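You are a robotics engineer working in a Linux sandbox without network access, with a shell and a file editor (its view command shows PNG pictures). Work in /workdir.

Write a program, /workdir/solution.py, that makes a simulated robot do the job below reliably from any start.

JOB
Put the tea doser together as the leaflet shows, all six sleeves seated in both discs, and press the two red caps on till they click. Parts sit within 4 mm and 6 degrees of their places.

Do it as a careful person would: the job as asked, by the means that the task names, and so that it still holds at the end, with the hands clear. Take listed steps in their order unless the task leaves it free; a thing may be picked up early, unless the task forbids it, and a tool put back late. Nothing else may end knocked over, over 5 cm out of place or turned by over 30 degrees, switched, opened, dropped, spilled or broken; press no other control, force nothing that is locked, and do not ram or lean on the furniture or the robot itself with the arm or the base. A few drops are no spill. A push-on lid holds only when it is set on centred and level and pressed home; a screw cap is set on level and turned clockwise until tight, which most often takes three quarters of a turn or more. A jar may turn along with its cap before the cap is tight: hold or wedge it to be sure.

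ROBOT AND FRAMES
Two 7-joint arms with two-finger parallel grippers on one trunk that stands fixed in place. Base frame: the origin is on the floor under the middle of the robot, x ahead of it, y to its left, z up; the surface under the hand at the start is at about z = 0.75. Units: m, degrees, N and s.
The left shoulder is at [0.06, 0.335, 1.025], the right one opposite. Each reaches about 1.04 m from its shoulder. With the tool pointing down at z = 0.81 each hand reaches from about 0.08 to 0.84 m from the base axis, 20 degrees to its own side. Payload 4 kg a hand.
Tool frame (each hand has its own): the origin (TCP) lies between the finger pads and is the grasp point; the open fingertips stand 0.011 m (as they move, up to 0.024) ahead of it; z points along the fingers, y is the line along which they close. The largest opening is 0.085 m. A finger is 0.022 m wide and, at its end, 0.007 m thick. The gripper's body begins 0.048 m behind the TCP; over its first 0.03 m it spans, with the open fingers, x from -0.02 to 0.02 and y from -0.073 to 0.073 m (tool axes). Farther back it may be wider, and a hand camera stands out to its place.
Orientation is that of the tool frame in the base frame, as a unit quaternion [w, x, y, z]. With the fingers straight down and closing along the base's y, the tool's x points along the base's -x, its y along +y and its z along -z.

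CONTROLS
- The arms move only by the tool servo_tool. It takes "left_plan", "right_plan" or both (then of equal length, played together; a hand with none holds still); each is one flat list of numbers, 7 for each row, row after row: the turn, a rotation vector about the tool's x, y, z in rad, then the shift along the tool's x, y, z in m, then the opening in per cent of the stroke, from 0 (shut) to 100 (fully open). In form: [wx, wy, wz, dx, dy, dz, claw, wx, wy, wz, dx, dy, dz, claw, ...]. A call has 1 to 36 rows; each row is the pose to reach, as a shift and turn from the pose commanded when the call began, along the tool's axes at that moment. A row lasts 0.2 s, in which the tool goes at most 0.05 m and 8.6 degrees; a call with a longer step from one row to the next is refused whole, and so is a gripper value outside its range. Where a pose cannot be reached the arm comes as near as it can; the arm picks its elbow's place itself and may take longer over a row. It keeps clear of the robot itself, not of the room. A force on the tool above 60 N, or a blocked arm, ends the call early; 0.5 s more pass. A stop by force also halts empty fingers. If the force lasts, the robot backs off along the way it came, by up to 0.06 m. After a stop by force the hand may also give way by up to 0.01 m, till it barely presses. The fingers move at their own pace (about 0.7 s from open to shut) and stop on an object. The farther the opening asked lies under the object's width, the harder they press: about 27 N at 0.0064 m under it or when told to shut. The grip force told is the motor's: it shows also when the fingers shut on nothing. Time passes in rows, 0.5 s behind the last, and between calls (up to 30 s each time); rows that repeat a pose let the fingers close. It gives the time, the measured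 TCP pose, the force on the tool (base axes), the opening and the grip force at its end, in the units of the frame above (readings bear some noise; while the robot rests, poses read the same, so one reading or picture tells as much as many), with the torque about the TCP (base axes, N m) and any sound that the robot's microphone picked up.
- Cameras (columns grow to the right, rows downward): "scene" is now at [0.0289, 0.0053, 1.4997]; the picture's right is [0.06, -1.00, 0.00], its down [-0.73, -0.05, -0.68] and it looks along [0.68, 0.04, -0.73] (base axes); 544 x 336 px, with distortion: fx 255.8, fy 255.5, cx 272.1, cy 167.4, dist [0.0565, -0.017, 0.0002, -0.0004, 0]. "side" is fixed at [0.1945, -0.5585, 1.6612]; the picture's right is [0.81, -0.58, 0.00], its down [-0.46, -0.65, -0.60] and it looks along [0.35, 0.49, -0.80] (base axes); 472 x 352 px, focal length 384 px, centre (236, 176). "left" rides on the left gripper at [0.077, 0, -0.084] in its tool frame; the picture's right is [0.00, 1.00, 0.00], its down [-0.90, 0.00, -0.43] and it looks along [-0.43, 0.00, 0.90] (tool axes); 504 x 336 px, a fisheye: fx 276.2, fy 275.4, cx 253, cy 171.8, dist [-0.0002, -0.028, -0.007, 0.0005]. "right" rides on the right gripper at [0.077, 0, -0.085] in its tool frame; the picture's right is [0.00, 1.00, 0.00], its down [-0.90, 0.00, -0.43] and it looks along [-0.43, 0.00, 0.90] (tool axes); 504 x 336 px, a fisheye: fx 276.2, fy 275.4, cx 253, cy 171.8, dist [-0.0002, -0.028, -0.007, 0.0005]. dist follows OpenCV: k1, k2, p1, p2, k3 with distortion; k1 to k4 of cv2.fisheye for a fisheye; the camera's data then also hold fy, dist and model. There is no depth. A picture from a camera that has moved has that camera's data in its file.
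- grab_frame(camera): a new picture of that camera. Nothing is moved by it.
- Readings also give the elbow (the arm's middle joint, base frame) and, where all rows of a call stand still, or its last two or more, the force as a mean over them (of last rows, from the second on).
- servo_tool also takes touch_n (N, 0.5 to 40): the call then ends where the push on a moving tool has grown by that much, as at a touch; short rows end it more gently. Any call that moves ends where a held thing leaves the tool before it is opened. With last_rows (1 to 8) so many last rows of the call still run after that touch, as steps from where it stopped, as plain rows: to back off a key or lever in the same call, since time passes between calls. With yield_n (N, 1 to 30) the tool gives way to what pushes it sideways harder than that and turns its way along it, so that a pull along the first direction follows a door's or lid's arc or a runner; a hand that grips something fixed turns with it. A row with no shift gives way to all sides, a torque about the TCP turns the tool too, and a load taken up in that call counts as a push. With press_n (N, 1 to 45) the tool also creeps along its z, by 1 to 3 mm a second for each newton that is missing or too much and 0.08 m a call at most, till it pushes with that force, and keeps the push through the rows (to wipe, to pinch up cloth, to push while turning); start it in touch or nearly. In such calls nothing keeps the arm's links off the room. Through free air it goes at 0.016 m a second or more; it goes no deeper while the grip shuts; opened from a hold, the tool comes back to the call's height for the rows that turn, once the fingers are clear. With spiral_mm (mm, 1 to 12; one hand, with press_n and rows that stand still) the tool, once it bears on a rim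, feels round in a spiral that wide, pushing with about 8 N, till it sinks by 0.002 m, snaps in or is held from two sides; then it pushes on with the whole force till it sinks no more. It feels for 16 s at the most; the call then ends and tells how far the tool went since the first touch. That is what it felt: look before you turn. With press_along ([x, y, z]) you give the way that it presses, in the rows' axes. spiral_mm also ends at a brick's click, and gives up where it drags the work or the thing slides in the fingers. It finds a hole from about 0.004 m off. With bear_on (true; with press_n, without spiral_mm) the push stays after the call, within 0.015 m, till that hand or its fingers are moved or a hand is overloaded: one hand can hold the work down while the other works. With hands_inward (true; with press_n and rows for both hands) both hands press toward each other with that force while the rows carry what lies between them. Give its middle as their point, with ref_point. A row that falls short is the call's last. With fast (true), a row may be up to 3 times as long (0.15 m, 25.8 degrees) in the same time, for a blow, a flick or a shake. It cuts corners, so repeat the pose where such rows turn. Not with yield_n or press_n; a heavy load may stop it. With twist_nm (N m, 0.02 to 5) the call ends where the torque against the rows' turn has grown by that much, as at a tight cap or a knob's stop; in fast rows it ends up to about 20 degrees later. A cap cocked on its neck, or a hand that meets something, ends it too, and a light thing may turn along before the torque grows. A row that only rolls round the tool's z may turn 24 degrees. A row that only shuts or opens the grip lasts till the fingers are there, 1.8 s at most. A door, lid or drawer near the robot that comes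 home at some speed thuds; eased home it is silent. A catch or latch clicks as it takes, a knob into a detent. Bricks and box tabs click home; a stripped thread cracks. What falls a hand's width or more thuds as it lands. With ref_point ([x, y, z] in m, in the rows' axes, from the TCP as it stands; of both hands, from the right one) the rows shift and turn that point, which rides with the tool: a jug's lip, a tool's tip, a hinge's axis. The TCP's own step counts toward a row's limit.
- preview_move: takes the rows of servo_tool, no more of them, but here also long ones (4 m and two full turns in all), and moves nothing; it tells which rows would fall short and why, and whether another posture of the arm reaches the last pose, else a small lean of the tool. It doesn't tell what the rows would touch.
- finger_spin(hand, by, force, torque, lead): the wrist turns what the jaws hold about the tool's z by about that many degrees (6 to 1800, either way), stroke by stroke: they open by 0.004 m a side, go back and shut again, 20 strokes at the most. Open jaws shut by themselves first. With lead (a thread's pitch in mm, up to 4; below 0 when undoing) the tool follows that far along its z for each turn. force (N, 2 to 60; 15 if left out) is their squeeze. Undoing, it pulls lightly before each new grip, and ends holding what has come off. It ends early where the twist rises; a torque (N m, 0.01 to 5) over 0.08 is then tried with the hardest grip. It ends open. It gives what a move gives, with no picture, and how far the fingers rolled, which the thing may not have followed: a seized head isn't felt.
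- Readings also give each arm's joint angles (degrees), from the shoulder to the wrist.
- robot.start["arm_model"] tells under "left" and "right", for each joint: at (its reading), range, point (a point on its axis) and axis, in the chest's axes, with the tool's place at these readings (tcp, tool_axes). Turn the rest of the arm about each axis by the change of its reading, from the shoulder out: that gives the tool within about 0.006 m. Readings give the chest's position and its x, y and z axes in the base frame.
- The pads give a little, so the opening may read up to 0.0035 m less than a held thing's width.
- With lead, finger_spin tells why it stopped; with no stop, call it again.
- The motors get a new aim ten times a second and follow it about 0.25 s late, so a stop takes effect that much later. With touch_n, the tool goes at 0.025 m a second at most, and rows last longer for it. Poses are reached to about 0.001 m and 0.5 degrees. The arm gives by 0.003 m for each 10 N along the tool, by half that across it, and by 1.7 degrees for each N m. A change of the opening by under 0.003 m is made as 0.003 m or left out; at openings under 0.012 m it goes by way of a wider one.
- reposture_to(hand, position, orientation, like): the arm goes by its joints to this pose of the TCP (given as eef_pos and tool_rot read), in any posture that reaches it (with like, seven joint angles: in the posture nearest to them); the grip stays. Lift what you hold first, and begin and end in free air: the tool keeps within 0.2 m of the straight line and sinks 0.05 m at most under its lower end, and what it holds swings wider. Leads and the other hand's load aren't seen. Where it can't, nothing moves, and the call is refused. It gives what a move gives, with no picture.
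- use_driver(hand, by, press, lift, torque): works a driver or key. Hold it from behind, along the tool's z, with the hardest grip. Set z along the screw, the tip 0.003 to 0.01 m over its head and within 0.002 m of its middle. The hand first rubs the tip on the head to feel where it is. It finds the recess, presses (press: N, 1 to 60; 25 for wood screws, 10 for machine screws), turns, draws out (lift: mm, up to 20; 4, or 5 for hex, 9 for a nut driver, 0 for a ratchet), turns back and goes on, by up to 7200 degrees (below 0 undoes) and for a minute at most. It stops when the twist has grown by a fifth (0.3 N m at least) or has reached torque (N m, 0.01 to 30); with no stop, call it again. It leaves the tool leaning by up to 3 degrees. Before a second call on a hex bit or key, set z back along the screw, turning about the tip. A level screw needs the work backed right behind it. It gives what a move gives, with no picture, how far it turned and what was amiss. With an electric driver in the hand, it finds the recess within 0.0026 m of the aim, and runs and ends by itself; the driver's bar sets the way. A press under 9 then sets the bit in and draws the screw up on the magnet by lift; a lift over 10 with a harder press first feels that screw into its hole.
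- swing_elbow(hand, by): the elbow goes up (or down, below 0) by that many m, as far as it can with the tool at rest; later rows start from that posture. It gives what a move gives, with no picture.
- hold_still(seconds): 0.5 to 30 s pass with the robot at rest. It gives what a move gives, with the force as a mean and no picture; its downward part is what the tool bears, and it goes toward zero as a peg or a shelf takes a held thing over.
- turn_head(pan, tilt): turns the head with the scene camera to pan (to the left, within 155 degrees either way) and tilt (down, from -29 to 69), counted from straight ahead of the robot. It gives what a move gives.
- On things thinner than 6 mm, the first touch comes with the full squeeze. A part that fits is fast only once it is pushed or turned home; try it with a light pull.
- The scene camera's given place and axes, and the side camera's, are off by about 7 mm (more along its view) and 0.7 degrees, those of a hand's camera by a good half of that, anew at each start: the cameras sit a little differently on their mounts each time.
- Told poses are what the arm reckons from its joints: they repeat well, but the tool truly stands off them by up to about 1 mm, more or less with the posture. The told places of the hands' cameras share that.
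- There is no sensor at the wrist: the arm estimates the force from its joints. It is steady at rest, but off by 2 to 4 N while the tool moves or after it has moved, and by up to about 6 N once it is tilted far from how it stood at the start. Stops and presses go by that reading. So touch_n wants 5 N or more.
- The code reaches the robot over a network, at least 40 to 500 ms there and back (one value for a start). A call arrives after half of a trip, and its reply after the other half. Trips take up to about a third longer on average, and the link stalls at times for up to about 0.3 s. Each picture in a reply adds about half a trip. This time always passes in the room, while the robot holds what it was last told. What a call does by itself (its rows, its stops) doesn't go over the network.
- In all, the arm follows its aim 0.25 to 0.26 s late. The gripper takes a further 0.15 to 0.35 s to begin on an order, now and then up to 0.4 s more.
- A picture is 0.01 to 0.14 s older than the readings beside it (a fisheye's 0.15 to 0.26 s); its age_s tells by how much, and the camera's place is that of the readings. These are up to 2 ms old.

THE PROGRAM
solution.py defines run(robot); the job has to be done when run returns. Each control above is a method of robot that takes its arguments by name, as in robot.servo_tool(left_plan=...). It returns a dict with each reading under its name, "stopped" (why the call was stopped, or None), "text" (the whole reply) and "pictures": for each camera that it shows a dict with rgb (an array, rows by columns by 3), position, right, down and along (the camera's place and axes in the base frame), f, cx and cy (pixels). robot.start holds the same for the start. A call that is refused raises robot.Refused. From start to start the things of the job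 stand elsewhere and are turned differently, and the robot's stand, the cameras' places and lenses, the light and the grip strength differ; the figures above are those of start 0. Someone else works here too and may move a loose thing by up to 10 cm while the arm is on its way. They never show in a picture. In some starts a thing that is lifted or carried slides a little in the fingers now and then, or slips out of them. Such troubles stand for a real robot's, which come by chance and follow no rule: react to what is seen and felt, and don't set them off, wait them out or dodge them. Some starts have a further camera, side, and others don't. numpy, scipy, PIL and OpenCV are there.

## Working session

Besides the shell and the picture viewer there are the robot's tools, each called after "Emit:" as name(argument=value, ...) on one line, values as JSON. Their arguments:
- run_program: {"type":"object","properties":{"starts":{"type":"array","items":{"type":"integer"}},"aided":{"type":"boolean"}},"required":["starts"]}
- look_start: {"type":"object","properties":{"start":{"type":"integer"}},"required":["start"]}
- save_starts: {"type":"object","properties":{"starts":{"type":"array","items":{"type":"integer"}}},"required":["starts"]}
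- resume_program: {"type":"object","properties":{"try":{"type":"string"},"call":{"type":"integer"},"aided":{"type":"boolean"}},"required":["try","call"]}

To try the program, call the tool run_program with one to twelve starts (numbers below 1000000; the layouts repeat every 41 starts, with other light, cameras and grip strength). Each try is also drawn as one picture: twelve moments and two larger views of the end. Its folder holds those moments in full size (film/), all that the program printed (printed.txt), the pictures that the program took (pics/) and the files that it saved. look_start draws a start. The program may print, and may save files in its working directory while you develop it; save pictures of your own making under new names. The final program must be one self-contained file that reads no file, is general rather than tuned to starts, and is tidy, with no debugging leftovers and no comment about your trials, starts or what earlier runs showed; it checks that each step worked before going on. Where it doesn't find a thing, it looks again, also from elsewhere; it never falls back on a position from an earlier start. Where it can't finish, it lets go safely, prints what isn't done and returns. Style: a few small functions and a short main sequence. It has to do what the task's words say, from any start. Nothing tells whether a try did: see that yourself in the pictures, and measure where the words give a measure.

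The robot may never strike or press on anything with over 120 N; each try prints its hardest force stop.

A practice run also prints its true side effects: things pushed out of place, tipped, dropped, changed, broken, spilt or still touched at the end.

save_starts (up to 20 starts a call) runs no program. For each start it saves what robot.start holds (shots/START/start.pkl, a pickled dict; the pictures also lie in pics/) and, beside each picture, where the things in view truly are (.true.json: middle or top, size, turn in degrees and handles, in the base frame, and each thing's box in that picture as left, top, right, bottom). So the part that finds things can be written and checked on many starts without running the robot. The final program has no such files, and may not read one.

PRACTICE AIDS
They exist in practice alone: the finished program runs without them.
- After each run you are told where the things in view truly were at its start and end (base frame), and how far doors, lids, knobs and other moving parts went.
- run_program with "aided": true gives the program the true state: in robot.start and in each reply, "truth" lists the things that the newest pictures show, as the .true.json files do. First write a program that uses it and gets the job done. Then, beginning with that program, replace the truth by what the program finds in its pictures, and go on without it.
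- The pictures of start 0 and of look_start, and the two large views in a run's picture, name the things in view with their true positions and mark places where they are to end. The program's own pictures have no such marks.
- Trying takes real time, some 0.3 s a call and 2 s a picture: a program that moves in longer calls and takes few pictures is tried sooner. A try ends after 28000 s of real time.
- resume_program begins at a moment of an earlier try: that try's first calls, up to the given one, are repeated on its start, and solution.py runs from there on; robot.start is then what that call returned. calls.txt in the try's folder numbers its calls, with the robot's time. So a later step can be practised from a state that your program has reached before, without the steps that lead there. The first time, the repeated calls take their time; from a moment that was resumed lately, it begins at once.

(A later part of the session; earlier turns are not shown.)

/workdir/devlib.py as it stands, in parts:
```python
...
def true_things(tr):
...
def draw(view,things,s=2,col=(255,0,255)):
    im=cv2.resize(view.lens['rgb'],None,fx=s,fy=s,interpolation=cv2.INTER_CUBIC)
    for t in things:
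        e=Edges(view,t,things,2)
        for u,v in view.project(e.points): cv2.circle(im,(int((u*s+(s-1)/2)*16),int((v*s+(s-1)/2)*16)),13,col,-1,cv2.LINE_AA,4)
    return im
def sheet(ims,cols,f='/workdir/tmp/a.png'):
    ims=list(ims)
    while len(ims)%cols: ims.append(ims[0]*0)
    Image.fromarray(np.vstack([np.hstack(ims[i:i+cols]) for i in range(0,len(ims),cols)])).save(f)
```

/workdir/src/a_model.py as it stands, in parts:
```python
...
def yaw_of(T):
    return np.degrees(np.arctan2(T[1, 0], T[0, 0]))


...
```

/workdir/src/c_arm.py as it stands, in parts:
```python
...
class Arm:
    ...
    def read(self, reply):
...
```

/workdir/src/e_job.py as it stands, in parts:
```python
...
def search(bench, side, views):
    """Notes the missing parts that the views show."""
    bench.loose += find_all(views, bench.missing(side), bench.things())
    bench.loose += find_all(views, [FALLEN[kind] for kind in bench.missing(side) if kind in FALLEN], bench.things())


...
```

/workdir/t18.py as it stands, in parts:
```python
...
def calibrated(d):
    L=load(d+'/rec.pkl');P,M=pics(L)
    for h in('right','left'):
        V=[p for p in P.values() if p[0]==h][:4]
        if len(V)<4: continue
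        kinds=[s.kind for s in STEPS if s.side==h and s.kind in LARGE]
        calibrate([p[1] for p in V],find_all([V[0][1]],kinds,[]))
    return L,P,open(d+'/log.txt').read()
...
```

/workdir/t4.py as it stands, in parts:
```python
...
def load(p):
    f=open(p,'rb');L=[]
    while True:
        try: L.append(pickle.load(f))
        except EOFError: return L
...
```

```bash
cd /workdir && ./seg 025_start26 "^PULL" 62 | grep -v "pic "
```

```text
PULL [-30 10 0] blocked 0 0
 tilt 35 heading 31
 servo right 10 at [730.3 61.4 970.8] miss [0.5 0.3 -0.2 0.1 -0. 0.1] F [0.2 0.8 -1.2] open 24.1 t=59.7 
 servo right 3 at [729.5 61.7 955.8] miss [-0. -0.5 -0.6 0.2 -0. -0.1] F [-2.1 -0.8 -1. ] open 24.1 t=61.4 
 servo right 9 {'touch_n': 10} at [730. 61.2 915.2] miss [-0.2 0.3 0.2 0.2 -0.1 -0. ] F [-0.8 0.3 -0.5] open 24.1 t=64.0 
 servo right 4 at [730. 61.3 915.4] miss [-0.1 0.2 0. 0.2 -0.1 -0.1] F [-1. 1.1 -1. ] open 11.9 t=66.1 
 servo right 4 at [730.1 61.4 915.5] miss [-6.2 0.2 9. 0.2 -0.6 -0.1] F [3. 3.6 -12.4] open 11.9 t=67.7 
 servo right 8 {'touch_n': 15} at [700.4 66.9 920.1] miss [-2.6 8. 5.9 -1.2 -0.3 -0.2] F [7.7 -2.7 -8.5] open 11.9 t=70.1 
 servo right 3 at [705.4 67.8 918.1] miss [5.4 1.8 0.6 -0. 0.6 0.3] F [7. 3.3 -0.3] open 11.9 t=71.5 
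 servo right 4 at [705.4 67.7 918.2] miss [5.4 1.9 0.5 -0.3 0.7 0.3] F [1.9 1. -0.8] open 23.8 t=73.7 
 servo right 11 at [580. 0.2 1059.9] miss [-0. -0.2 0.1 0. 0.1 -0.1] F [0.1 -0.3 0.8] open 23.8 t=76.7 
 TRUTH doser stand (0.721, 0.057, 0.844) -83.0 0 [0.75, 0.937]
 pulled [-16.2 6.7 0. ] 5.5
 servo right 1 at [580. 0.1 1060. ] miss [0. -0. -0. 0. 0.1 -0. ] F [0.2 -0.2 0.8] open 23.8 t=82.8 
PULL [-20 0 0] blocked 0 0
 tilt 30 heading 32
 servo right 9 at [714.5 68.1 970.6] miss [-0.4 0.5 0.2 -0.2 0.2 0.1] F [0.6 -0.3 -1.3] open 23.8 t=92.0 
 servo right 3 at [714.3 68.8 955.7] miss [-0.2 -0.1 0.2 -0. 0.2 -0.2] F [-1.4 -0.7 -0.4] open 23.8 t=93.8 
 servo right 9 {'touch_n': 10} at [714.4 68.2 915.4] miss [-0.5 0.5 0.3 -0. 0. -0.1] F [0.4 0.5 -1.1] open 23.8 t=96.3 
 servo right 4 at [714.5 69.3 915.7] miss [0.3 -0.4 0.4 0.1 0.2 -0.2] F [0.2 1.4 -1.2] open 11.9 t=98.3 
 servo right 4 at [714.4 69.3 915.9] miss [-5.2 -0.4 9.7 0.1 -0.3 -0.2] F [4.6 5.2 -12.6] open 11.9 t=99.9 
 servo right 6 {'touch_n': 15} at [690.7 68.8 919.8] miss [-2.5 0.7 6.7 -0.4 -0.3 -0.1] F [6.3 3. -9. ] open 11.9 t=101.8 
 servo right 3 at [693.9 70.5 917.3] miss [3.8 0.2 0.6 0.1 0.8 0.2] F [5.7 5.6 -1.7] open 11.6 t=103.2 
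 servo right 4 at [695.7 71. 916.6] miss [5.1 0.7 2.1 0.1 0.9 0.6] F [-1.1 -0.6 0.4] open 23.8 t=106.0 
 servo right 11 at [580.5 0. 1060.5] miss [0.7 0.1 -0.2 0. -0.3 -0. ] F [0.9 -0.1 -0.4] open 23.8 t=109.0 
 TRUTH doser stand (0.771, 0.06, 0.844) -78.0 0 [0.75, 0.937]
 pulled [48.7 3.3 0. ] 4.9
 servo right 3 at [580.6 -0.1 1060.3] miss [0.6 0.3 0. 0. -0.3 -0. ] F [0.9 -0.1 -0.3] open 23.8 t=115.8 
PULL [-80 0 0] blocked 0 0
 tilt 40 heading 32
 servo right 10 at [761.1 70.5 969.8] miss [-0.5 0. -0.5 -0.1 -0. 0.4] F [0.1 0.5 -1.4] open 23.8 t=124.4 
 servo right 3 at [761.6 71.8 955.2] miss [0.9 -0.1 0. -0.1 0.1 0.2] F [-1.4 0.5 -1. ] open 23.8 t=126.2 
 servo right 9 {'touch_n': 10} at [761.4 71. 914.5] miss [-0.3 0.5 0.2 0. -0. 0.1] F [0.3 0.1 -1.6] open 23.8 t=128.8 
 servo right 4 at [761.3 71.1 914.6] miss [-0.2 0.4 0.1 -0.1 -0.1 0.3] F [0.5 0.5 -1.5] open 11.6 t=130.8 
 servo right 4 at [761.5 71.2 914.7] miss [-7.1 0.4 8.6 0. -0.7 0.3] F [4.1 3.1 -12.9] open 11.6 t=132.3 
 servo right 10 {'touch_n': 15} at [722.6 65.8 922.7] miss [-0.1 8.2 4. -1.4 0.1 -0.4] F [10.3 -0.2 -7. ] open 11.6 t=135.1 
 servo right 3 at [727.6 67.5 921.1] miss [8. 1.2 -1.5 -0.2 0.8 -0. ] F [6.9 3.1 0.3] open 11.6 t=136.4 
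 servo right 4 at [727.5 67.3 921.1] miss [7.8 1.4 -1.6 -0.2 1. 0.1] F [1. 0.3 -1.5] open 24.4 t=138.9 
 servo right 11 at [580.5 -0.1 1060.4] miss [0.6 0.2 -0.1 -0. -0. 0.1] F [0.3 -1.2 -1.9] open 24.4 t=141.9 
 TRUTH doser stand (0.76, 0.063, 0.844) -74.0 0 [0.75, 0.937]
 pulled [-12.6 2.5 0. ] 4.4
 servo right 1 at [580.6 -0.1 1060.1] miss [0.4 0.2 0.2 -0.1 -0. 0. ] F [0.3 -1.2 -1.9] open 24.4 t=148.1 
PULL [-80 -20 0] blocked 0 0
 tilt 35 heading 31
 servo right 10 at [749.9 74. 970.5] miss [0.2 -0.6 -0. 0. 0. -0.1] F [1.1 0.8 -1.7] open 24.4 t=157.0 
 servo right 3 at [749.9 74. 955.9] miss [0.2 0.1 -0.5 -0.1 0. 0. ] F [0.1 0.2 -1.1] open 24.4 t=158.8 
 servo right 9 {'touch_n': 10} at [750. 74.2 915.1] miss [-0.2 -0. 0.4 -0. 0. 0. ] F [-0.8 0.9 -0.8] open 24.4 t=161.4 
 servo right 4 at [749.9 74.4 915.5] miss [0.1 -0.3 0.1 -0. 0. 0. ] F [-0.9 1.3 -0.4] open 11.6 t=163.4 
 servo right 4 at [750.1 74.5 915.6] miss [-6. -0.2 9.1 -0. -0.6 0.1] F [2.8 4. -12.3] open 11.6 t=164.9 
 servo right 10 {'touch_n': 15} at [708.5 63.6 924.3] miss [1.4 1.2 3.7 -0.7 0.4 -0.6] F [7.7 5.1 -7.4] open 11.9 t=167.7 
 servo right 3 at [713.3 65.4 923.4] miss [8.7 1.1 -3.5 -0.4 1.1 -0.1] F [7.1 3.5 2.1] open 11.6 t=169.1 
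 servo right 4 at [713.4 65.3 923.8] miss [8.9 1.2 -3.8 -0.3 0.9 -0.2] F [0.2 1.3 -0.3] open 23.8 t=171.5 
```

```bash
cd /workdir && ./seg 025_start26 "^PULL" 48 4 | grep -v "pic " | sed -n '11,48p' | grep -E "PULL|tilt|touch_n': 15|pulled|TRUTH|servo right (4|3) at.*open 1"; python - <<'EOF'
import pickle
def recs(d):
    f=open(d+'/rec.pkl','rb');L=[]
    while True:
        try:L.append(pickle.load(f))
        except EOFError:return L
L=recs('runs/025_start17')
for i in (111,112): print(L[i][0],L[i][2].get('text','')[:900]); print()
import numpy as np
print([ (t['name'],t['centre'],t['yaw']) for i in range(95,130) if L[i][0]=='grab_frame' for t in L[i][2].get('truth') or [] if t['name']=='cup disc'])
EOF
```

```text
 TRUTH doser stand (0.752, 0.064, 0.844) -70.0 0 [0.75, 0.937]
 pulled [-10.2 1.2 0. ] 3.7
PULL [-90 -10 0] blocked 0 0
 tilt 35 heading 30
 servo right 4 at [740.6 75.3 915.8] miss [0.4 -0. -0.2 -0. 0.1 -0.3] F [0.2 0. -0.5] open 11.6 t=194.3 
 servo right 4 at [740.6 75.3 916. ] miss [-5.8 -0. 8.6 0. -0.5 -0.3] F [4.4 2.5 -11.8] open 11.6 t=195.9 
 servo right 11 {'touch_n': 15} at [699. 60.8 925.6] miss [2. 11.9 2.4 -1.6 0.5 -0.3] F [11.5 -4.5 -5.9] open 11.9 t=198.8 
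 servo right 3 at [704.2 62.8 924.9] miss [10. 1. -4.5 -0.2 1.1 -0. ] F [6.5 2.1 4.4] open 11.6 t=200.2 
 pulled [0.6 -0.6 0. ] -0.1
STEP beaker tilt 40 headings -5 85
 TRUTH catch beaker (0.769, -0.079, 0.988) -1.0 0 [0.964, 1.012]
 TRUTH catch beaker (0.78, -0.016, 0.878) 0.0 0 [0.854, 0.902]
servo_tool time: 229.8
left_eef_pos: [0.6717, 0.0805, 0.8858]
left_tool_rot: [0.006, 0.984, -0.017, 0.18]
left_force: [-2.1, 0.7, 4.9]
left_ft_torque: [0.09, -0.56, 0.02]
left_opening: 0.0255
left_grasp_force: 17.8
left_joint angles: [6.8, 48.7, -37.1, 76.1, 48.4, 51.4, -55.0]
left_elbow: [0.372, 0.299, 1.3051]
right_eef_pos: [0.4697, -0.4601, 1.0701]
right_tool_rot: [0.001, 0.976, 0.002, 0.216]
right_force: [-3.0, 1.7, -0.8]
right_ft_torque: [-0.27, -0.52, -0.18]
right_opening: 0.0529
right_grasp_force: 0.0
right_joint angles: [-69.3, 3.3, -46.1, 105.2, -9.6, 49.9, 28.7]
right_elbow: [0.0602, -0.3511, 1.445]
left joints allow a turn about the tool's z of: [240.0, -190.0]
chest position: [-0.0001, 0.0, 1.0247]
chest axes: [[1.0, 0.0, 0.0002], [0.0, 1.0, 0.0], [-0.0002, 0.0, 1.0]]
head pan, tilt: [1.8, 45.8]

servo_tool time: 234.6
left_eef_pos: [0.6065, 0.3355, 0.8389]
left_tool_rot: [-0.007, 0.984, 0.042, 0.172]
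left_force: [0.3, 0.1, -2.9]
left_mean force: [0.45, 0.11, -3.16]
left_ft_torque: [0.09, 0.03, -0.05]
left_opening: 0.0255
left_grasp_force: 17.3
left_joint angles: [-21.5, 39.6, -32.8, 104.5, 50.8, 29.2, -49.0]
left_elbow: [0.3049, 0.4329, 1.351]
right_eef_pos: [0.4698, -0.4601, 1.0701]
right_tool_rot: [0.001, 0.976, 0.002, 0.216]
right_force: [-3.7, 1.3, -0.4]
right_mean force: [-3.76, 1.32, -0.51]
right_ft_torque: [-0.17, -0.62, -0.22]
right_opening: 0.0529
right_grasp_force: 0.1
right_joint angles: [-69.3, 3.3, -46.1, 105.2, -9.6, 49.9, 28.8]
right_elbow: [0.0602, -0.3511, 1.445]
left joints allow a turn about the tool's z of: [240.0, -230.0]
chest position: [0.0001, 0.0, 1.0247]
chest axes: [[1.0, 0.0, 0.0], [0.0, 1.0, 0.0], [0.0, 0.0, 1.0]]
head pan, tilt: [1.8, 45.8]

[('cup disc', [0.709, 0.058, 0.859], -92.0), ('cup disc', [0.709, 0.058, 0.859], -92.0), ('cup disc', [0.709, 0.058, 0.859], -92.0), ('cup disc', [0.709, 0.058, 0.859], -92.0), ('cup disc', [0.709, 0.058, 0.859], -92.0), ('cup disc', [0.709, 0.058, 0.859], -92.0), ('cup disc', [0.708, 0.058, 0.859], -91.0), ('cup disc', [0.708, 0.058, 0.859], -91.0), ('cup disc', [0.708, 0.058, 0.859], -91.0), ('cup disc', [0.708, 0.058, 0.859], -91.0), ('cup disc', [0.708, 0.058, 0.859], -91.0)]
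```

```bash
cd /workdir && ./seg 025_start17 "meets nothing" 16; grep -n -B5 -A14 "meets nothing" runs/025_start17/log.txt | sed -E 's/ +/ /g' | cut -c1-150 | tail -20; grep "TRUTH cup" runs/025_start17/log.txt | tr -s ' ' | cut -c1-50; python - <<'EOF'
import pickle,glob
import numpy as np
def recs(d):
    f=open(d+'/rec.pkl','rb');L=[]
    while True:
        try:L.append(pickle.load(f))
        except EOFError:return L
for d in sorted(glob.glob('runs/025_*')+glob.glob('runs/022_*')):
    L=recs(d)
    print(d,[ (h,np.median([r[h+'_grasp_force'] for n,k,r in L if n=='servo_tool' and r[h+'_grasp_force']>5])) for h in('left','right')])
EOF
```

```text
TROUBLE the sleeve meets nothing to stand on
 servo left 21 at [606.5 335.5 838.9] miss [0.3 0.5 0.5 -0. -0.2 0. ] F [0.3 0.1 -2.9] open 25.5 t=234.6 
 [pic 113 ]
 TRUTH cup disc (0.708, 0.058, 0.859) -91.0 0 [0.844, 0.874]
 TRUTH dosing sleeve (0.609, 0.336, 0.821) -93.0 1 [0.801, 0.841]
 TRUTH dosing sleeve (0.744, 0.079, 0.868) 180.0 0 [0.848, 0.888]
 TRUTH dosing sleeve (0.709, 0.1, 0.868) -168.0 0 [0.848, 0.888]
 firm 0.74 [-3. -1.2 0. 0. 0. -0. ]
 held [-3. -1.2 0. 0. 0. -0. ]
 servo left 3 at [609.3 337.4 835.4] miss [0.3 -0.3 -0. -0. -0.2 0. ] F [-0.5 -0.1 -2.2] open 25.5 t=236.0 
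 servo left 21 {'touch_n': 10} at [611. 336.9 789.3] miss [3.5 0.4 -4.1 -0.2 0.3 0.1] F [-3.3 -0.9 5.5] open 25.2 t=240.7 
TROUBLE the sleeve meets nothing to stand on
 servo left 7 {'touch_n': 7} at [610.7 337. 780.6] miss [11.9 0.3 -28.2 -0.1 0.5 0.1] F [-1.2 -1.3 -2.2] open 25.2 TOUCH t=242.1 
 servo left 4 at [609.7 337.1 780.8] miss [-0.9 -0.2 -0.5 0. -0.5 0. ] F [0.1 -1. -1.7] open 37.7 t=243.9 
 servo left 16 at [470.5 460.2 1070.7] miss [0.7 -0.2 -0.4 0. -0.4 0. ] F [-1.5 -1.1 -1. ] open 37.7 t=247.7 
 servo left 1 at [469.8 460. 1069.4] miss [0.1 -0.1 0. 0. 0. -0. ] F [-1.6 0.1 -3.1] open 37.7 t=250.6 
181- TRUTH dosing sleeve (0.709, 0.1, 0.868) -168.0 0 [0.848, 0.888]
182- firm 0.74 [-3. -1.2 0. 0. 0. -0. ]
183- held [-3. -1.2 0. 0. 0. -0. ]
184- servo left 3 {} at [609.3 337.4 835.4] miss [ 0.3 -0.3 -0. -0. -0.2 0. ] F [-0.5 -0.1 -2.2] open 25.5 t=236.0 
185- servo left 21 {'touch_n': 10} at [611. 336.9 789.3] miss [ 3.5 0.4 -4.1 -0.2 0.3 0.1] F [-3.3 -0.9 5.5] open 25.2 t=240.7 
186:TROUBLE the sleeve meets nothing to stand on
187- servo left 7 {'touch_n': 7} at [610.7 337. 780.6] miss [ 11.9 0.3 -28.2 -0.1 0.5 0.1] F [-1.2 -1.3 -2.2] open 25.2 TOUCH t=242.1 ["stopped in row
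188- servo left 4 {} at [609.7 337.1 780.8] miss [-0.9 -0.2 -0.5 0. -0.5 0. ] F [ 0.1 -1. -1.7] open 37.7 t=243.9 
189- servo left 16 {} at [ 470.5 460.2 1070.7] miss [ 0.7 -0.2 -0.4 0. -0.4 0. ] F [-1.5 -1.1 -1. ] open 37.7 t=247.7 
190- servo left 1 {} at [ 469.8 460. 1069.4] miss [ 0.1 -0.1 0. 0. 0. -0. ] F [-1.6 0.1 -3.1] open 37.7 t=250.6 
191- servo left 11 {} at [ 600.2 209.9 1070.2] miss [ 0.3 0.1 -0.1 -0. -0.2 0.1] F [-2.8 0.2 -1.9] open 84.7 t=253.3 
192- [pic 122 ]
193- TRUTH dosing sleeve (0.611, 0.337, 0.774) -100.0 0 [0.754, 0.794]
194- servo left 11 {} at [645.9 500.9 991.3] miss [ 0.2 -0.2 -0.2 0.1 0. 0. ] F [-1.5 -0.9 -4.3] open 84.7 t=256.8 
195- [pic 124 ]
196- servo left 16 {} at [ 692.6 443.8 1003.8] miss [-0.1 0.7 -0.9 0. 0.2 -0.1] F [ 0.6 0.2 -1.9] open 84.7 t=260.7 
197- [pic 126 ]
198- servo left 8 {} at [608.9 437.4 991. ] miss [-0.1 0. -0. -0. 0.2 0.1] F [-0.1 -0.9 -2.7] open 84.7 t=262.9 
199- [pic 128 ]
200- servo left 15 {} at [ 579.1 0. 1060.3] miss [-0.6 0.2 -0.7 -0.1 0.1 -0.2] F [-0.8 -1.5 -2.4] open 84.7 t=266.6 
 TRUTH cup disc (0.712, 0.282, 0.769) -75.0 0 [0.7
 TRUTH cup disc (0.597, 0.11, 0.977) -93.0 0 [0.96
 TRUTH cup disc (0.71, 0.058, 0.96) -93.0 0 [0.945
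 TRUTH cup disc (0.709, 0.058, 0.859) -93.0 0 [0.8
 TRUTH cup disc (0.709, 0.058, 0.859) -92.0 0 [0.8
 TRUTH cup disc (0.708, 0.058, 0.859) -91.0 0 [0.8
 TRUTH cup disc (0.708, 0.058, 0.859) -90.0 0 [0.8
 TRUTH cup disc (0.709, 0.058, 0.859) -90.0 0 [0.8
 TRUTH cup disc (0.709, 0.058, 0.859) -89.0 0 [0.8
runs/022_start11 [('left', np.float64(25.6)), ('right', np.float64(23.7))]
runs/022_start13 [('left', np.float64(28.0)), ('right', np.float64(28.25))]
runs/022_start14 [('left', np.float64(22.5)), ('right', np.float64(22.1))]
runs/022_start15 [('left', np.float64(22.3)), ('right', np.float64(22.6))]
runs/022_start17 [('left', np.float64(17.9)), ('right', np.float64(17.5))]
runs/022_start18 [('left', np.float64(26.6)), ('right', np.float64(28.3))]
runs/022_start19 [('left', np.float64(17.8)), ('right', np.float64(18.6))]
runs/022_start20 [('left', np.float64(32.9)), ('right', np.float64(33.1))]
runs/022_start23 [('left', np.float64(32.6)), ('right', np.float64(32.55))]
runs/022_start9 [('left', np.float64(23.1)), ('right', np.float64(18.8))]
runs/025_start17 [('left', np.float64(17.9)), ('right', np.float64(17.85))]
runs/025_start2 [('left', np.float64(23.8)), ('right', np.float64(23.85))]
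runs/025_start24 [('left', np.float64(30.9)), ('right', np.float64(31.2))]
runs/025_start25 [('left', np.float64(42.55)), ('right', np.float64(43.0))]
runs/025_start26 [('left', np.float64(38.4)), ('right', np.float64(32.1))]
runs/025_start27 [('left', np.float64(19.7)), ('right', np.float64(19.8))]
runs/025_start7 [('left', np.float64(36.6)), ('right', np.float64(36.849999999999994))]
runs/025_start9 [('left', np.float64(23.1)), ('right', np.float64(23.2))]
```

```bash
cd /workdir && cat t18.py; cat devlib.py | head -50; cat > t30.py <<'EOF'
from t18 import *
L,P,log=calibrated('runs/025_start17')
for i in range(208,219):
    n,k,r=L[i]
    if n=='servo_tool':
        w,x,y,z=r['left_tool_rot'];T=np.eye(4);T[:3,:3]=Rotation.from_quat([x,y,z,w]).as_matrix();print(i,round(yaw_of(T),1),r['left_eef_pos'])
devlib.say=print
ims=[]
for i in (210,212,218):
    v=P[i][1];TT=true_things(P[i][2]);ims.append(draw(v,[],1.5))
sheet(ims,3)
EOF
python t30.py
```

```text
from t16 import *
def calibrated(d):
    L=load(d+'/rec.pkl');P,M=pics(L)
    for h in('right','left'):
        V=[p for p in P.values() if p[0]==h][:4]
        if len(V)<4: continue
        kinds=[s.kind for s in STEPS if s.side==h and s.kind in LARGE]
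        calibrate([p[1] for p in V],find_all([V[0][1]],kinds,[]))
    return L,P,open(d+'/log.txt').read()
def tags(log):
    return [(int(i),t) for i,t in re.findall(r'\[pic (\d+) \]\n(?: +TRUTH.*\n)*   (part|gripped|held|SEATED)',log)]
def job(d):
    L,P,log=calibrated(d);out=[]
    for i,tag in tags(log):
        h,v,tr=P[i]
        if tag=='gripped':
            TT=true_things(tr);t=min(TT,key=lambda t:norm(t.pose[:2,3]-v.tool[:2,3]));z=t.pose[2,3];z=TRAY+12*(t.kind is BRIDGE)
            t.pose=upright(t.pose,z);settle(v,t,TT,3);t.pose=upright(t.pose,z);hold=inv(v.tool)@t.pose;kind=t.kind
        if tag=='held':
            res=[]
            for spread in (HELD,np.array([3,3,3,3,3,5.])):
                p=Thing(kind,v.tool@hold)
                snap(v,p,[],(2,2,0,0,0,0) if spread is HELD else (3,3,4,0,0,0))
                q=fit([v],[p],spread=spread,expected=[v.tool@hold])[0]
                res+=[q,*change(v.tool@hold,p.pose)]
            out.append((d,i,kind.name,res))
    return out
if __name__=='__main__':
    with Pool(2) as p: R=sum(p.map(job,sorted(glob.glob('runs/020*')+glob.glob('runs/021_start[27]'))),[])
    pickle.dump(R,open('tmp/held.pkl','wb'))
    for k in sorted({r[2] for r in R}):
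        A=np.array([r[3] for r in R if r[2]==k])
        print(k,len(A),'q',A[:,0].mean().round(2),A[:,0].min().round(2),'loose q',A[:,7].mean().round(2),'max gain',(A[:,7]-A[:,0]).max().round(2),'mean',A[:,8:].mean(0),'sd',A[:,8:].std(0))
    for r in R:
        if r[0].endswith('021_start2') and r[2]=='hopper': print(r[1],np.array(r[3]))
import os
os.environ['OMP_NUM_THREADS']='1';os.environ['OPENBLAS_NUM_THREADS']='1'
import glob,pickle,json,time
from PIL import Image
say=print
for f in sorted(glob.glob('/workdir/src/[a-y]_*.py')): exec(compile(open(f).read(),f,'exec'))
np.set_printoptions(precision=2,suppress=True,linewidth=170)
NAMES={'doser stand':STAND,'cup disc':CUP,'cover disc':COVER,'dosing sleeve':SLEEVE,'spacer':SPACER,'hopper bridge':BRIDGE,'hopper':HOPPER,'hopper lid':LID,'catch beaker':BEAKER,'retaining cap':CAP}
def true_things(tr):
    out=[]
    for t in tr:
        k=NAMES.get(t['name'])
        if k is None: continue
        T=spot(t['centre'][0]*1000,t['centre'][1]*1000,t['foot_top_z'][0]*1000,t['yaw'])
        if k is STAND: T=T@spot(-15,0,0)
        out.append(Thing(k,T))
    return out
def tool_of(r,h):
    q=r[h+'_tool_rot'];T=pose(np.array(r[h+'_eef_pos'])*1000);T[:3,:3]=Rotation.from_quat([*q[1:],q[0]]).as_matrix();return T
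def draw(view,things,s=2,col=(255,0,255)):
    im=cv2.resize(view.lens['rgb'],None,fx=s,fy=s,interpolation=cv2.INTER_CUBIC)
    for t in things:
        e=Edges(view,t,things,2)
        for u,v in view.project(e.points): cv2.circle(im,(int((u*s+(s-1)/2)*16),int((v*s+(s-1)/2)*16)),13,col,-1,cv2.LINE_AA,4)
    return im
def sheet(ims,cols,f='/workdir/tmp/a.png'):
    ims=list(ims)
    while len(ims)%cols: ims.append(ims[0]*0)
    Image.fromarray(np.vstack([np.hstack(ims[i:i+cols]) for i in range(0,len(ims),cols)])).save(f)
209 -13.7 [0.5819, 0.0874, 1.0003]
211 -14.8 [0.7036, 0.0597, 0.9837]
213 -14.4 [0.7037, 0.0592, 0.9789]
214 -14.5 [0.7041, 0.059, 0.9214]
215 -18.6 [0.7035, 0.0597, 0.9215]
216 -18.3 [0.7034, 0.0597, 0.9214]
217 -18.3 [0.7037, 0.06, 0.9852]
```

```bash
cd /workdir && cat > t31.py <<'EOF'
import glob,re,sys
for d in sorted(sum((glob.glob(f'runs/{p}_*') for p in sys.argv[1:]),[])):
    s=open(d+'/log.txt').read()
    if 'SEATED cover' not in s: continue
    import pickle
    f=open(d+'/rec.pkl','rb');L=[]
    while True:
        try:L.append(pickle.load(f))
        except EOFError:break
    m=re.search(r'\[pic (\d+) \]\n(?: +TRUTH.*\n)*   SEATED cover disc (.*)',s);i=int(m[1])
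    def yaws(j):
        out={}
        for n,k,r in L[:j+1]:
            for t in (r.get('truth') or []) if n in('grab_frame','start') else []: out[t['name']]=t['yaw']
        return [round((out[k]-out['doser stand']+30)%60-30) for k in('cup disc','cover disc')]
    print(d[5:],'before',yaws(i-1),'after',yaws(i),'end',yaws(len(L)),re.sub(' +',' ',m[2]))
EOF
python t31.py 020 022 025
```

```text
020_start0 before [2, 3] after [2, 1] end [2, 1] 0.87 [-0.5 0.3 -0.1 -0. -0. 0.4]
020_start1 before [0, 1] after [0, 0] end [0, 0] 0.83 [-0.4 -0.6 0.1 -0. -0. -0.1]
020_start3 before [-2, -2] after [-1, 0] end [-1, 0] 0.83 [-0.3 -1. 0. 0. -0. 0.1]
020_start4 before [0, 0] after [2, 4] end [2, 4] 0.82 [-0.5 -0.3 0.3 0. -0. 3.1]
020_start5 before [-2, -3] after [-2, -1] end [-2, -1] 0.81 [-0.3 1.1 -0.5 -0. 0. -0.5]
020_start6 before [0, 1] after [0, 0] end [0, 0] 0.84 [-0.6 -0.8 0.2 0. 0.1 0.4]
020_start7 before [1, 1] after [1, 0] end [1, 0] 0.89 [-0.2 0.5 0.1 -0. 0. 0.4]
020_start8 before [-1, -1] after [-1, 1] end [-1, 1] 0.81 [ 0. 0. -0.2 0. -0. 0.5]
022_start11 before [1, 3] after [2, 4] end [2, 4] 0.81 [ 0.1 1. -0.3 -0. -0. 3.6]
022_start13 before [-1, -1] after [-1, -1] end [-1, -1] 0.8 [ 0.1 0.5 -0.4 -0. -0. -0.7]
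022_start14 before [2, 2] after [2, 1] end [2, 1] 0.75 [-0.2 0.1 0.1 -0. 0. 0.7]
022_start15 before [0, 0] after [0, 0] end [0, 0] 0.79 [-0.2 0.2 -0.2 -0. 0. -0.2]
022_start17 before [1, 1] after [1, 1] end [1, 1] 0.75 [ 0.6 -0.2 0.5 -0. 0. 1.4]
022_start18 before [0, 0] after [0, 1] end [0, 1] 0.81 [ 0.4 0. -0.1 -0. 0. 0.9]
022_start19 before [0, 1] after [0, 0] end [0, 0] 0.87 [-0.7 0.6 -0.1 -0. -0. 0.1]
022_start20 before [2, 2] after [2, 0] end [2, 0] 0.82 [ 0.6 0.3 -0.2 -0. 0. 0. ]
022_start23 before [2, 2] after [2, 1] end [2, 1] 0.81 [-0.5 -0.2 0.2 0. 0. 0.1]
025_start17 before [3, 3] after [4, 6] end [4, 6] 0.79 [ 0.3 0.4 0.5 0. -0. 6. ]
025_start2 before [1, 9] after [1, 0] end [1, 0] 0.86 [-0.1 -0.1 0.1 -0. -0. 0.6]
025_start24 before [-1, 7] after [-1, -1] end [-1, -1] 0.88 [ 0.2 -1.5 -1.1 -0. -0.1 0. ]
025_start25 before [-2, -2] after [-2, 0] end [-2, 0] 0.88 [-0.2 0.2 0.2 0. 0. -0.2]
025_start26 before [0, 0] after [0, 0] end [0, 0] 0.81 [ 0.4 0.3 -0.3 -0. -0. -0. ]
025_start27 before [0, 0] after [0, 0] end [0, 0] 0.82 [-0.2 0.1 -0. -0.1 0. 0.1]
025_start7 before [1, 1] after [1, 2] end [1, 2] 0.9 [-1. -0.1 0.1 0. -0. 1.4]
025_start9 before [-1, -1] after [-1, 0] end [-1, 0] 0.83 [ 0.6 0.3 -0.1 0. 0. -0.1]
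```

```bash
cd /workdir && ls runs | tr '\n' ' '; cat exp_move.py; for d in runs/01[6-9]* runs/005*; do echo $d; grep -A12 -m1 -E "^PULL|^MOVE|^TRY" $d/log.txt 2>/dev/null | grep -E "open 1[01]" | sed -E 's/ +/ /g; s/\["stopped.*//' | cut -c1-140 | head -4; done 2>/dev/null | head -60
```

```text
003_start0 004_start0 005_start3 006_start3 007_start1 007_start10 007_start16 007_start2 007_start22 007_start28 007_start4 007_start6 008_start12 008_start3 009_start3 010_start3 011_start3 012_start0 012_start12 012_start2 012_start21 013_start12 014_start12 015_start12 016_start12 017_start12 018_start2 019_start2 020_start0 020_start1 020_start3 020_start4 020_start5 020_start6 020_start7 020_start8 021_start0 021_start1 021_start12 021_start2 021_start7 022_start11 022_start13 022_start14 022_start15 022_start17 022_start18 022_start19 022_start20 022_start23 022_start9 023_start9 024_start9 025_start17 025_start2 025_start24 025_start25 025_start26 025_start27 025_start7 025_start9 
def run(robot):
    """experiment: see what the disturbances do to one kind of part"""
    yaw = round([t for t in robot.start['truth'] if t['name']=='doser stand'][0]['yaw'])
    kind, lift = {11:(HOPPER,0),169:(BRIDGE,0),-162:(BRIDGE,0),-156:(CAP,0),-173:(SLEEVE,1),-4:(HOPPER,1)}[yaw]
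    step = next(s for s in STEPS if s.kind is kind)
    arm = Arm(robot, step.side); bench = Bench()
    Arm(robot, 'left' if step.side=='right' else 'right').unfold()
    arm.unfold(); survey(arm, bench)
    for k in range(16):
        parts = [t for t in bench.loose if t.kind is kind]; part = parts[k % len(parts)]
        costs = room_costs(kind, part.pose, bench.things(without=part), WIDE) + reach_costs(arm, part.pose @ grips(kind), bench.level(kind))
        grip = choose(kind, costs, costs)[0]
        say("STEP", k, kind.name)
        try:
            if lift:
                pick(arm, bench, part, grip)
                arm.travel(aimed((560, 40*arm.outward, 1040), -20*arm.outward, 180-lean_of(grip)), bench.level(kind))
                arm.look()
                put_back(arm, bench); bench.loose.append(part); part.pose = arm.taken_from
            else:
                take(arm, bench, part, grip); arm.fingers(kind.width+12)
                arm.travel(aimed((560, 40*arm.outward, 1040), 0, 25), bench.level(kind))
        except Trouble as t:
            say("TROUBLE", t); arm.look()
            arm.go(at_height(arm.aim, 1040)); arm.look()
            arm.travel(watching(part.pose[:3,3], 300, 0, 30), 1000); arm.look()
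            break
    arm.travel(arm.parking, 1050)
runs/016_start12
runs/017_start12
runs/018_start2
 servo right 4 {} at [753. 54.8 915.1] miss [ 0.2 1.3 0.4 -0.1 -0. -0. ] F [ 0.1 -2.6 -0.7] open 11.9 t=56.5 
 servo right 8 {} at [752.7 54.9 915.4] miss [-9. 1. 13.2 -0. -0.9 -0. ] F [ 5.3 1.2 -12. ] open 11.9 t=58.6 
runs/019_start2
runs/005_start3
```

```bash
cd /workdir && for d in runs/020* runs/022* runs/025*; do awk -v d=$(basename $d) '/^PULL/{p=$0} /tilt .* heading [-0-9]/&&!/STEP/{t=$0} /touch_n.: 15/{s=$2; f=$0; sub(/.*F /,"",f); sub(/open.*/,"",f); z=$0; sub(/.* at /,"",z); sub(/miss.*/,"",z)} /pulled/{print d,p,t,s,z,f,$0}' $d/log.txt; done | sed -E 's/ +/ /g; s/blocked [0-9]+ [0-9]+//' 
```

```text
020_start5 PULL [-40 40 0]  tilt 25 heading 24 right [663.2 -16.6 922.3] [11.2 -4.3 -7.2] pulled [-30.7 28. 0. ] 5.0
020_start5 PULL [-30 -20 0]  tilt 25 heading 29 right [636.7 -46.9 928.4] [ 3. -2. 2.4] pulled [-11.5 -7. 0. ] -0.1
020_start6 PULL [-40 0 0]  tilt 25 heading 21 right [701.2 -95.9 917.2] [ 6.8 0.3 -15.8] pulled [-41.5 -2.3 0. ] 0.3
022_start14 PULL [-50 10 0]  tilt 25 heading 25 right [662.3 -26.6 932.7] [ 7.5 -12.3 0.1] pulled [-3.4 0.3 0. ] -0.1
022_start14 PULL [-50 0 0]  tilt 25 heading 25 right [654.7 -28. 928.6] [8.3 0.5 1. ] pulled [-10.2 2.2 0. ] 4.2
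022_start14 PULL [-40 0 0]  tilt 25 heading 29 right [652.7 -26. 927.1] [ 7.6 -0.1 -3.3] pulled [-12. 3.5 0. ] 4.4
022_start14 PULL [-30 0 0]  tilt 25 heading 28 right [655. -25.4 932.6] [ 7.9 -4.9 -2.2] pulled [ 0.4 -0.2 0. ] -0.1
022_start14 PULL [-30 0 0]  tilt 25 heading 28 right [655.5 -25.2 932.8] [ 9.4 -4.5 0.4] pulled [-0.3 0.3 0. ] 0.2
022_start14 PULL [-30 0 0]  tilt 25 heading -32 left [652. -17. 927.7] [10.2 -5.7 -3.2] pulled [-9.1 -4.7 0. ] -5.1
022_start14 PULL [-20 0 0]  tilt 25 heading -32 left [651.2 -21.8 923.8] [ 6.9 -6.5 -7.5] pulled [-10.5 -2. 0. ] -4.2
022_start18 PULL [-30 50 0]  tilt 25 heading 27 right [680.6 -49.1 917.1] [-0.5 2.6 -2.9] pulled [-11.5 14.1 0. ] -1.8
022_start18 PULL [-20 30 0]  tilt 25 heading 25 right [658.9 -22.7 916.1] [-2. -1. -0.7] pulled [-22. 25.3 0. ] -2.7
022_start20 PULL [-10 10 0]  tilt 25 heading 25 right [649.1 -32.5 918.9] [ 4.7 -4.9 -11.6] pulled [-8.1 8.1 0. ] 2.1
022_start9 PULL [-20 0 0]  tilt 25 heading 28 right [650.2 -27.8 920.5] [ 7.9 -0.4 -8.8] pulled [-16.2 -4.3 0. ] -0.1
025_start2 PULL [-100 -80 0]  tilt 35 heading 31 right [714.5 30.5 918.4] [ 6.7 5.6 -11.4] pulled [-35.8 -20.2 0. ] 3.4
025_start2 PULL [-70 -60 0]  tilt 30 heading 29 right [678.2 7.6 922.3] [ 5.2 6.9 -8. ] pulled [-34.9 -23.7 0. ] 4.5
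025_start2 PULL [-30 -50 0]  tilt 25 heading 29 right [650.4 -35.5 922.3] [ 4.4 7.6 -10.9] pulled [-32. -41.3 0. ] 6.2
025_start25 PULL [-30 -80 0]  tilt 30 heading 33 right [664.3 25.3 919.5] [ 5.3 2.2 -7.9] pulled [-12.4 -40. 0. ] -10.9
025_start25 PULL [-10 -40 0]  tilt 25 heading 32 right [657.6 -11.1 923.7] [ 3. 6. -3.4] pulled [ 1.8 -26.3 0. ] -7.6
025_start25 PULL [-10 -10 0]  tilt 25 heading 24 right [656.8 -6.5 919.2] [ 6.7 2.4 -10. ] pulled [-8.9 -4.3 0. ] 0.6
025_start26 PULL [-30 10 0]  tilt 35 heading 31 right [700.4 66.9 920.1] [ 7.7 -2.7 -8.5] pulled [-16.2 6.7 0. ] 5.5
025_start26 PULL [-20 0 0]  tilt 30 heading 32 right [690.7 68.8 919.8] [ 6.3 3. -9. ] pulled [48.7 3.3 0. ] 4.9
025_start26 PULL [-80 0 0]  tilt 40 heading 32 right [722.6 65.8 922.7] [10.3 -0.2 -7. ] pulled [-12.6 2.5 0. ] 4.4
025_start26 PULL [-80 -20 0]  tilt 35 heading 31 right [708.5 63.6 924.3] [ 7.7 5.1 -7.4] pulled [-10.2 1.2 0. ] 3.7
025_start26 PULL [-90 -10 0]  tilt 35 heading 30 right [699. 60.8 925.6] [11.5 -4.5 -5.9] pulled [ 0.6 -0.6 0. ] -0.1
025_start26 PULL [-90 -10 0]  tilt 25 heading -20 left [693.7 77.8 919.4] [ 7.7 1.3 -11.1] pulled [-42.9 -1.6 0. ] 1.2
025_start26 PULL [-50 -10 0]  tilt 25 heading -24 left [646.3 67.7 922.7] [ 8.9 -1.6 -8.1] pulled [-41.9 -13. 0. ] -14.1
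025_start27 PULL [-50 30 0]  tilt 25 heading 28 right [666.1 -20.3 921. ] [ 7.8 6.4 -5.1] pulled [-31.8 22.5 0. ] 7.9
025_start27 PULL [-20 0 0]  tilt 25 heading 26 right [654.1 -20.5 922.1] [ 5.6 4.6 -9.5] pulled [-10.4 1.1 0. ] 4.2
025_start9 PULL [-20 0 0]  tilt 25 heading 28 right [649.2 -26. 922. ] [ 8.3 0. -8.8] pulled [-17.4 -2.4 0. ] -0.0
```

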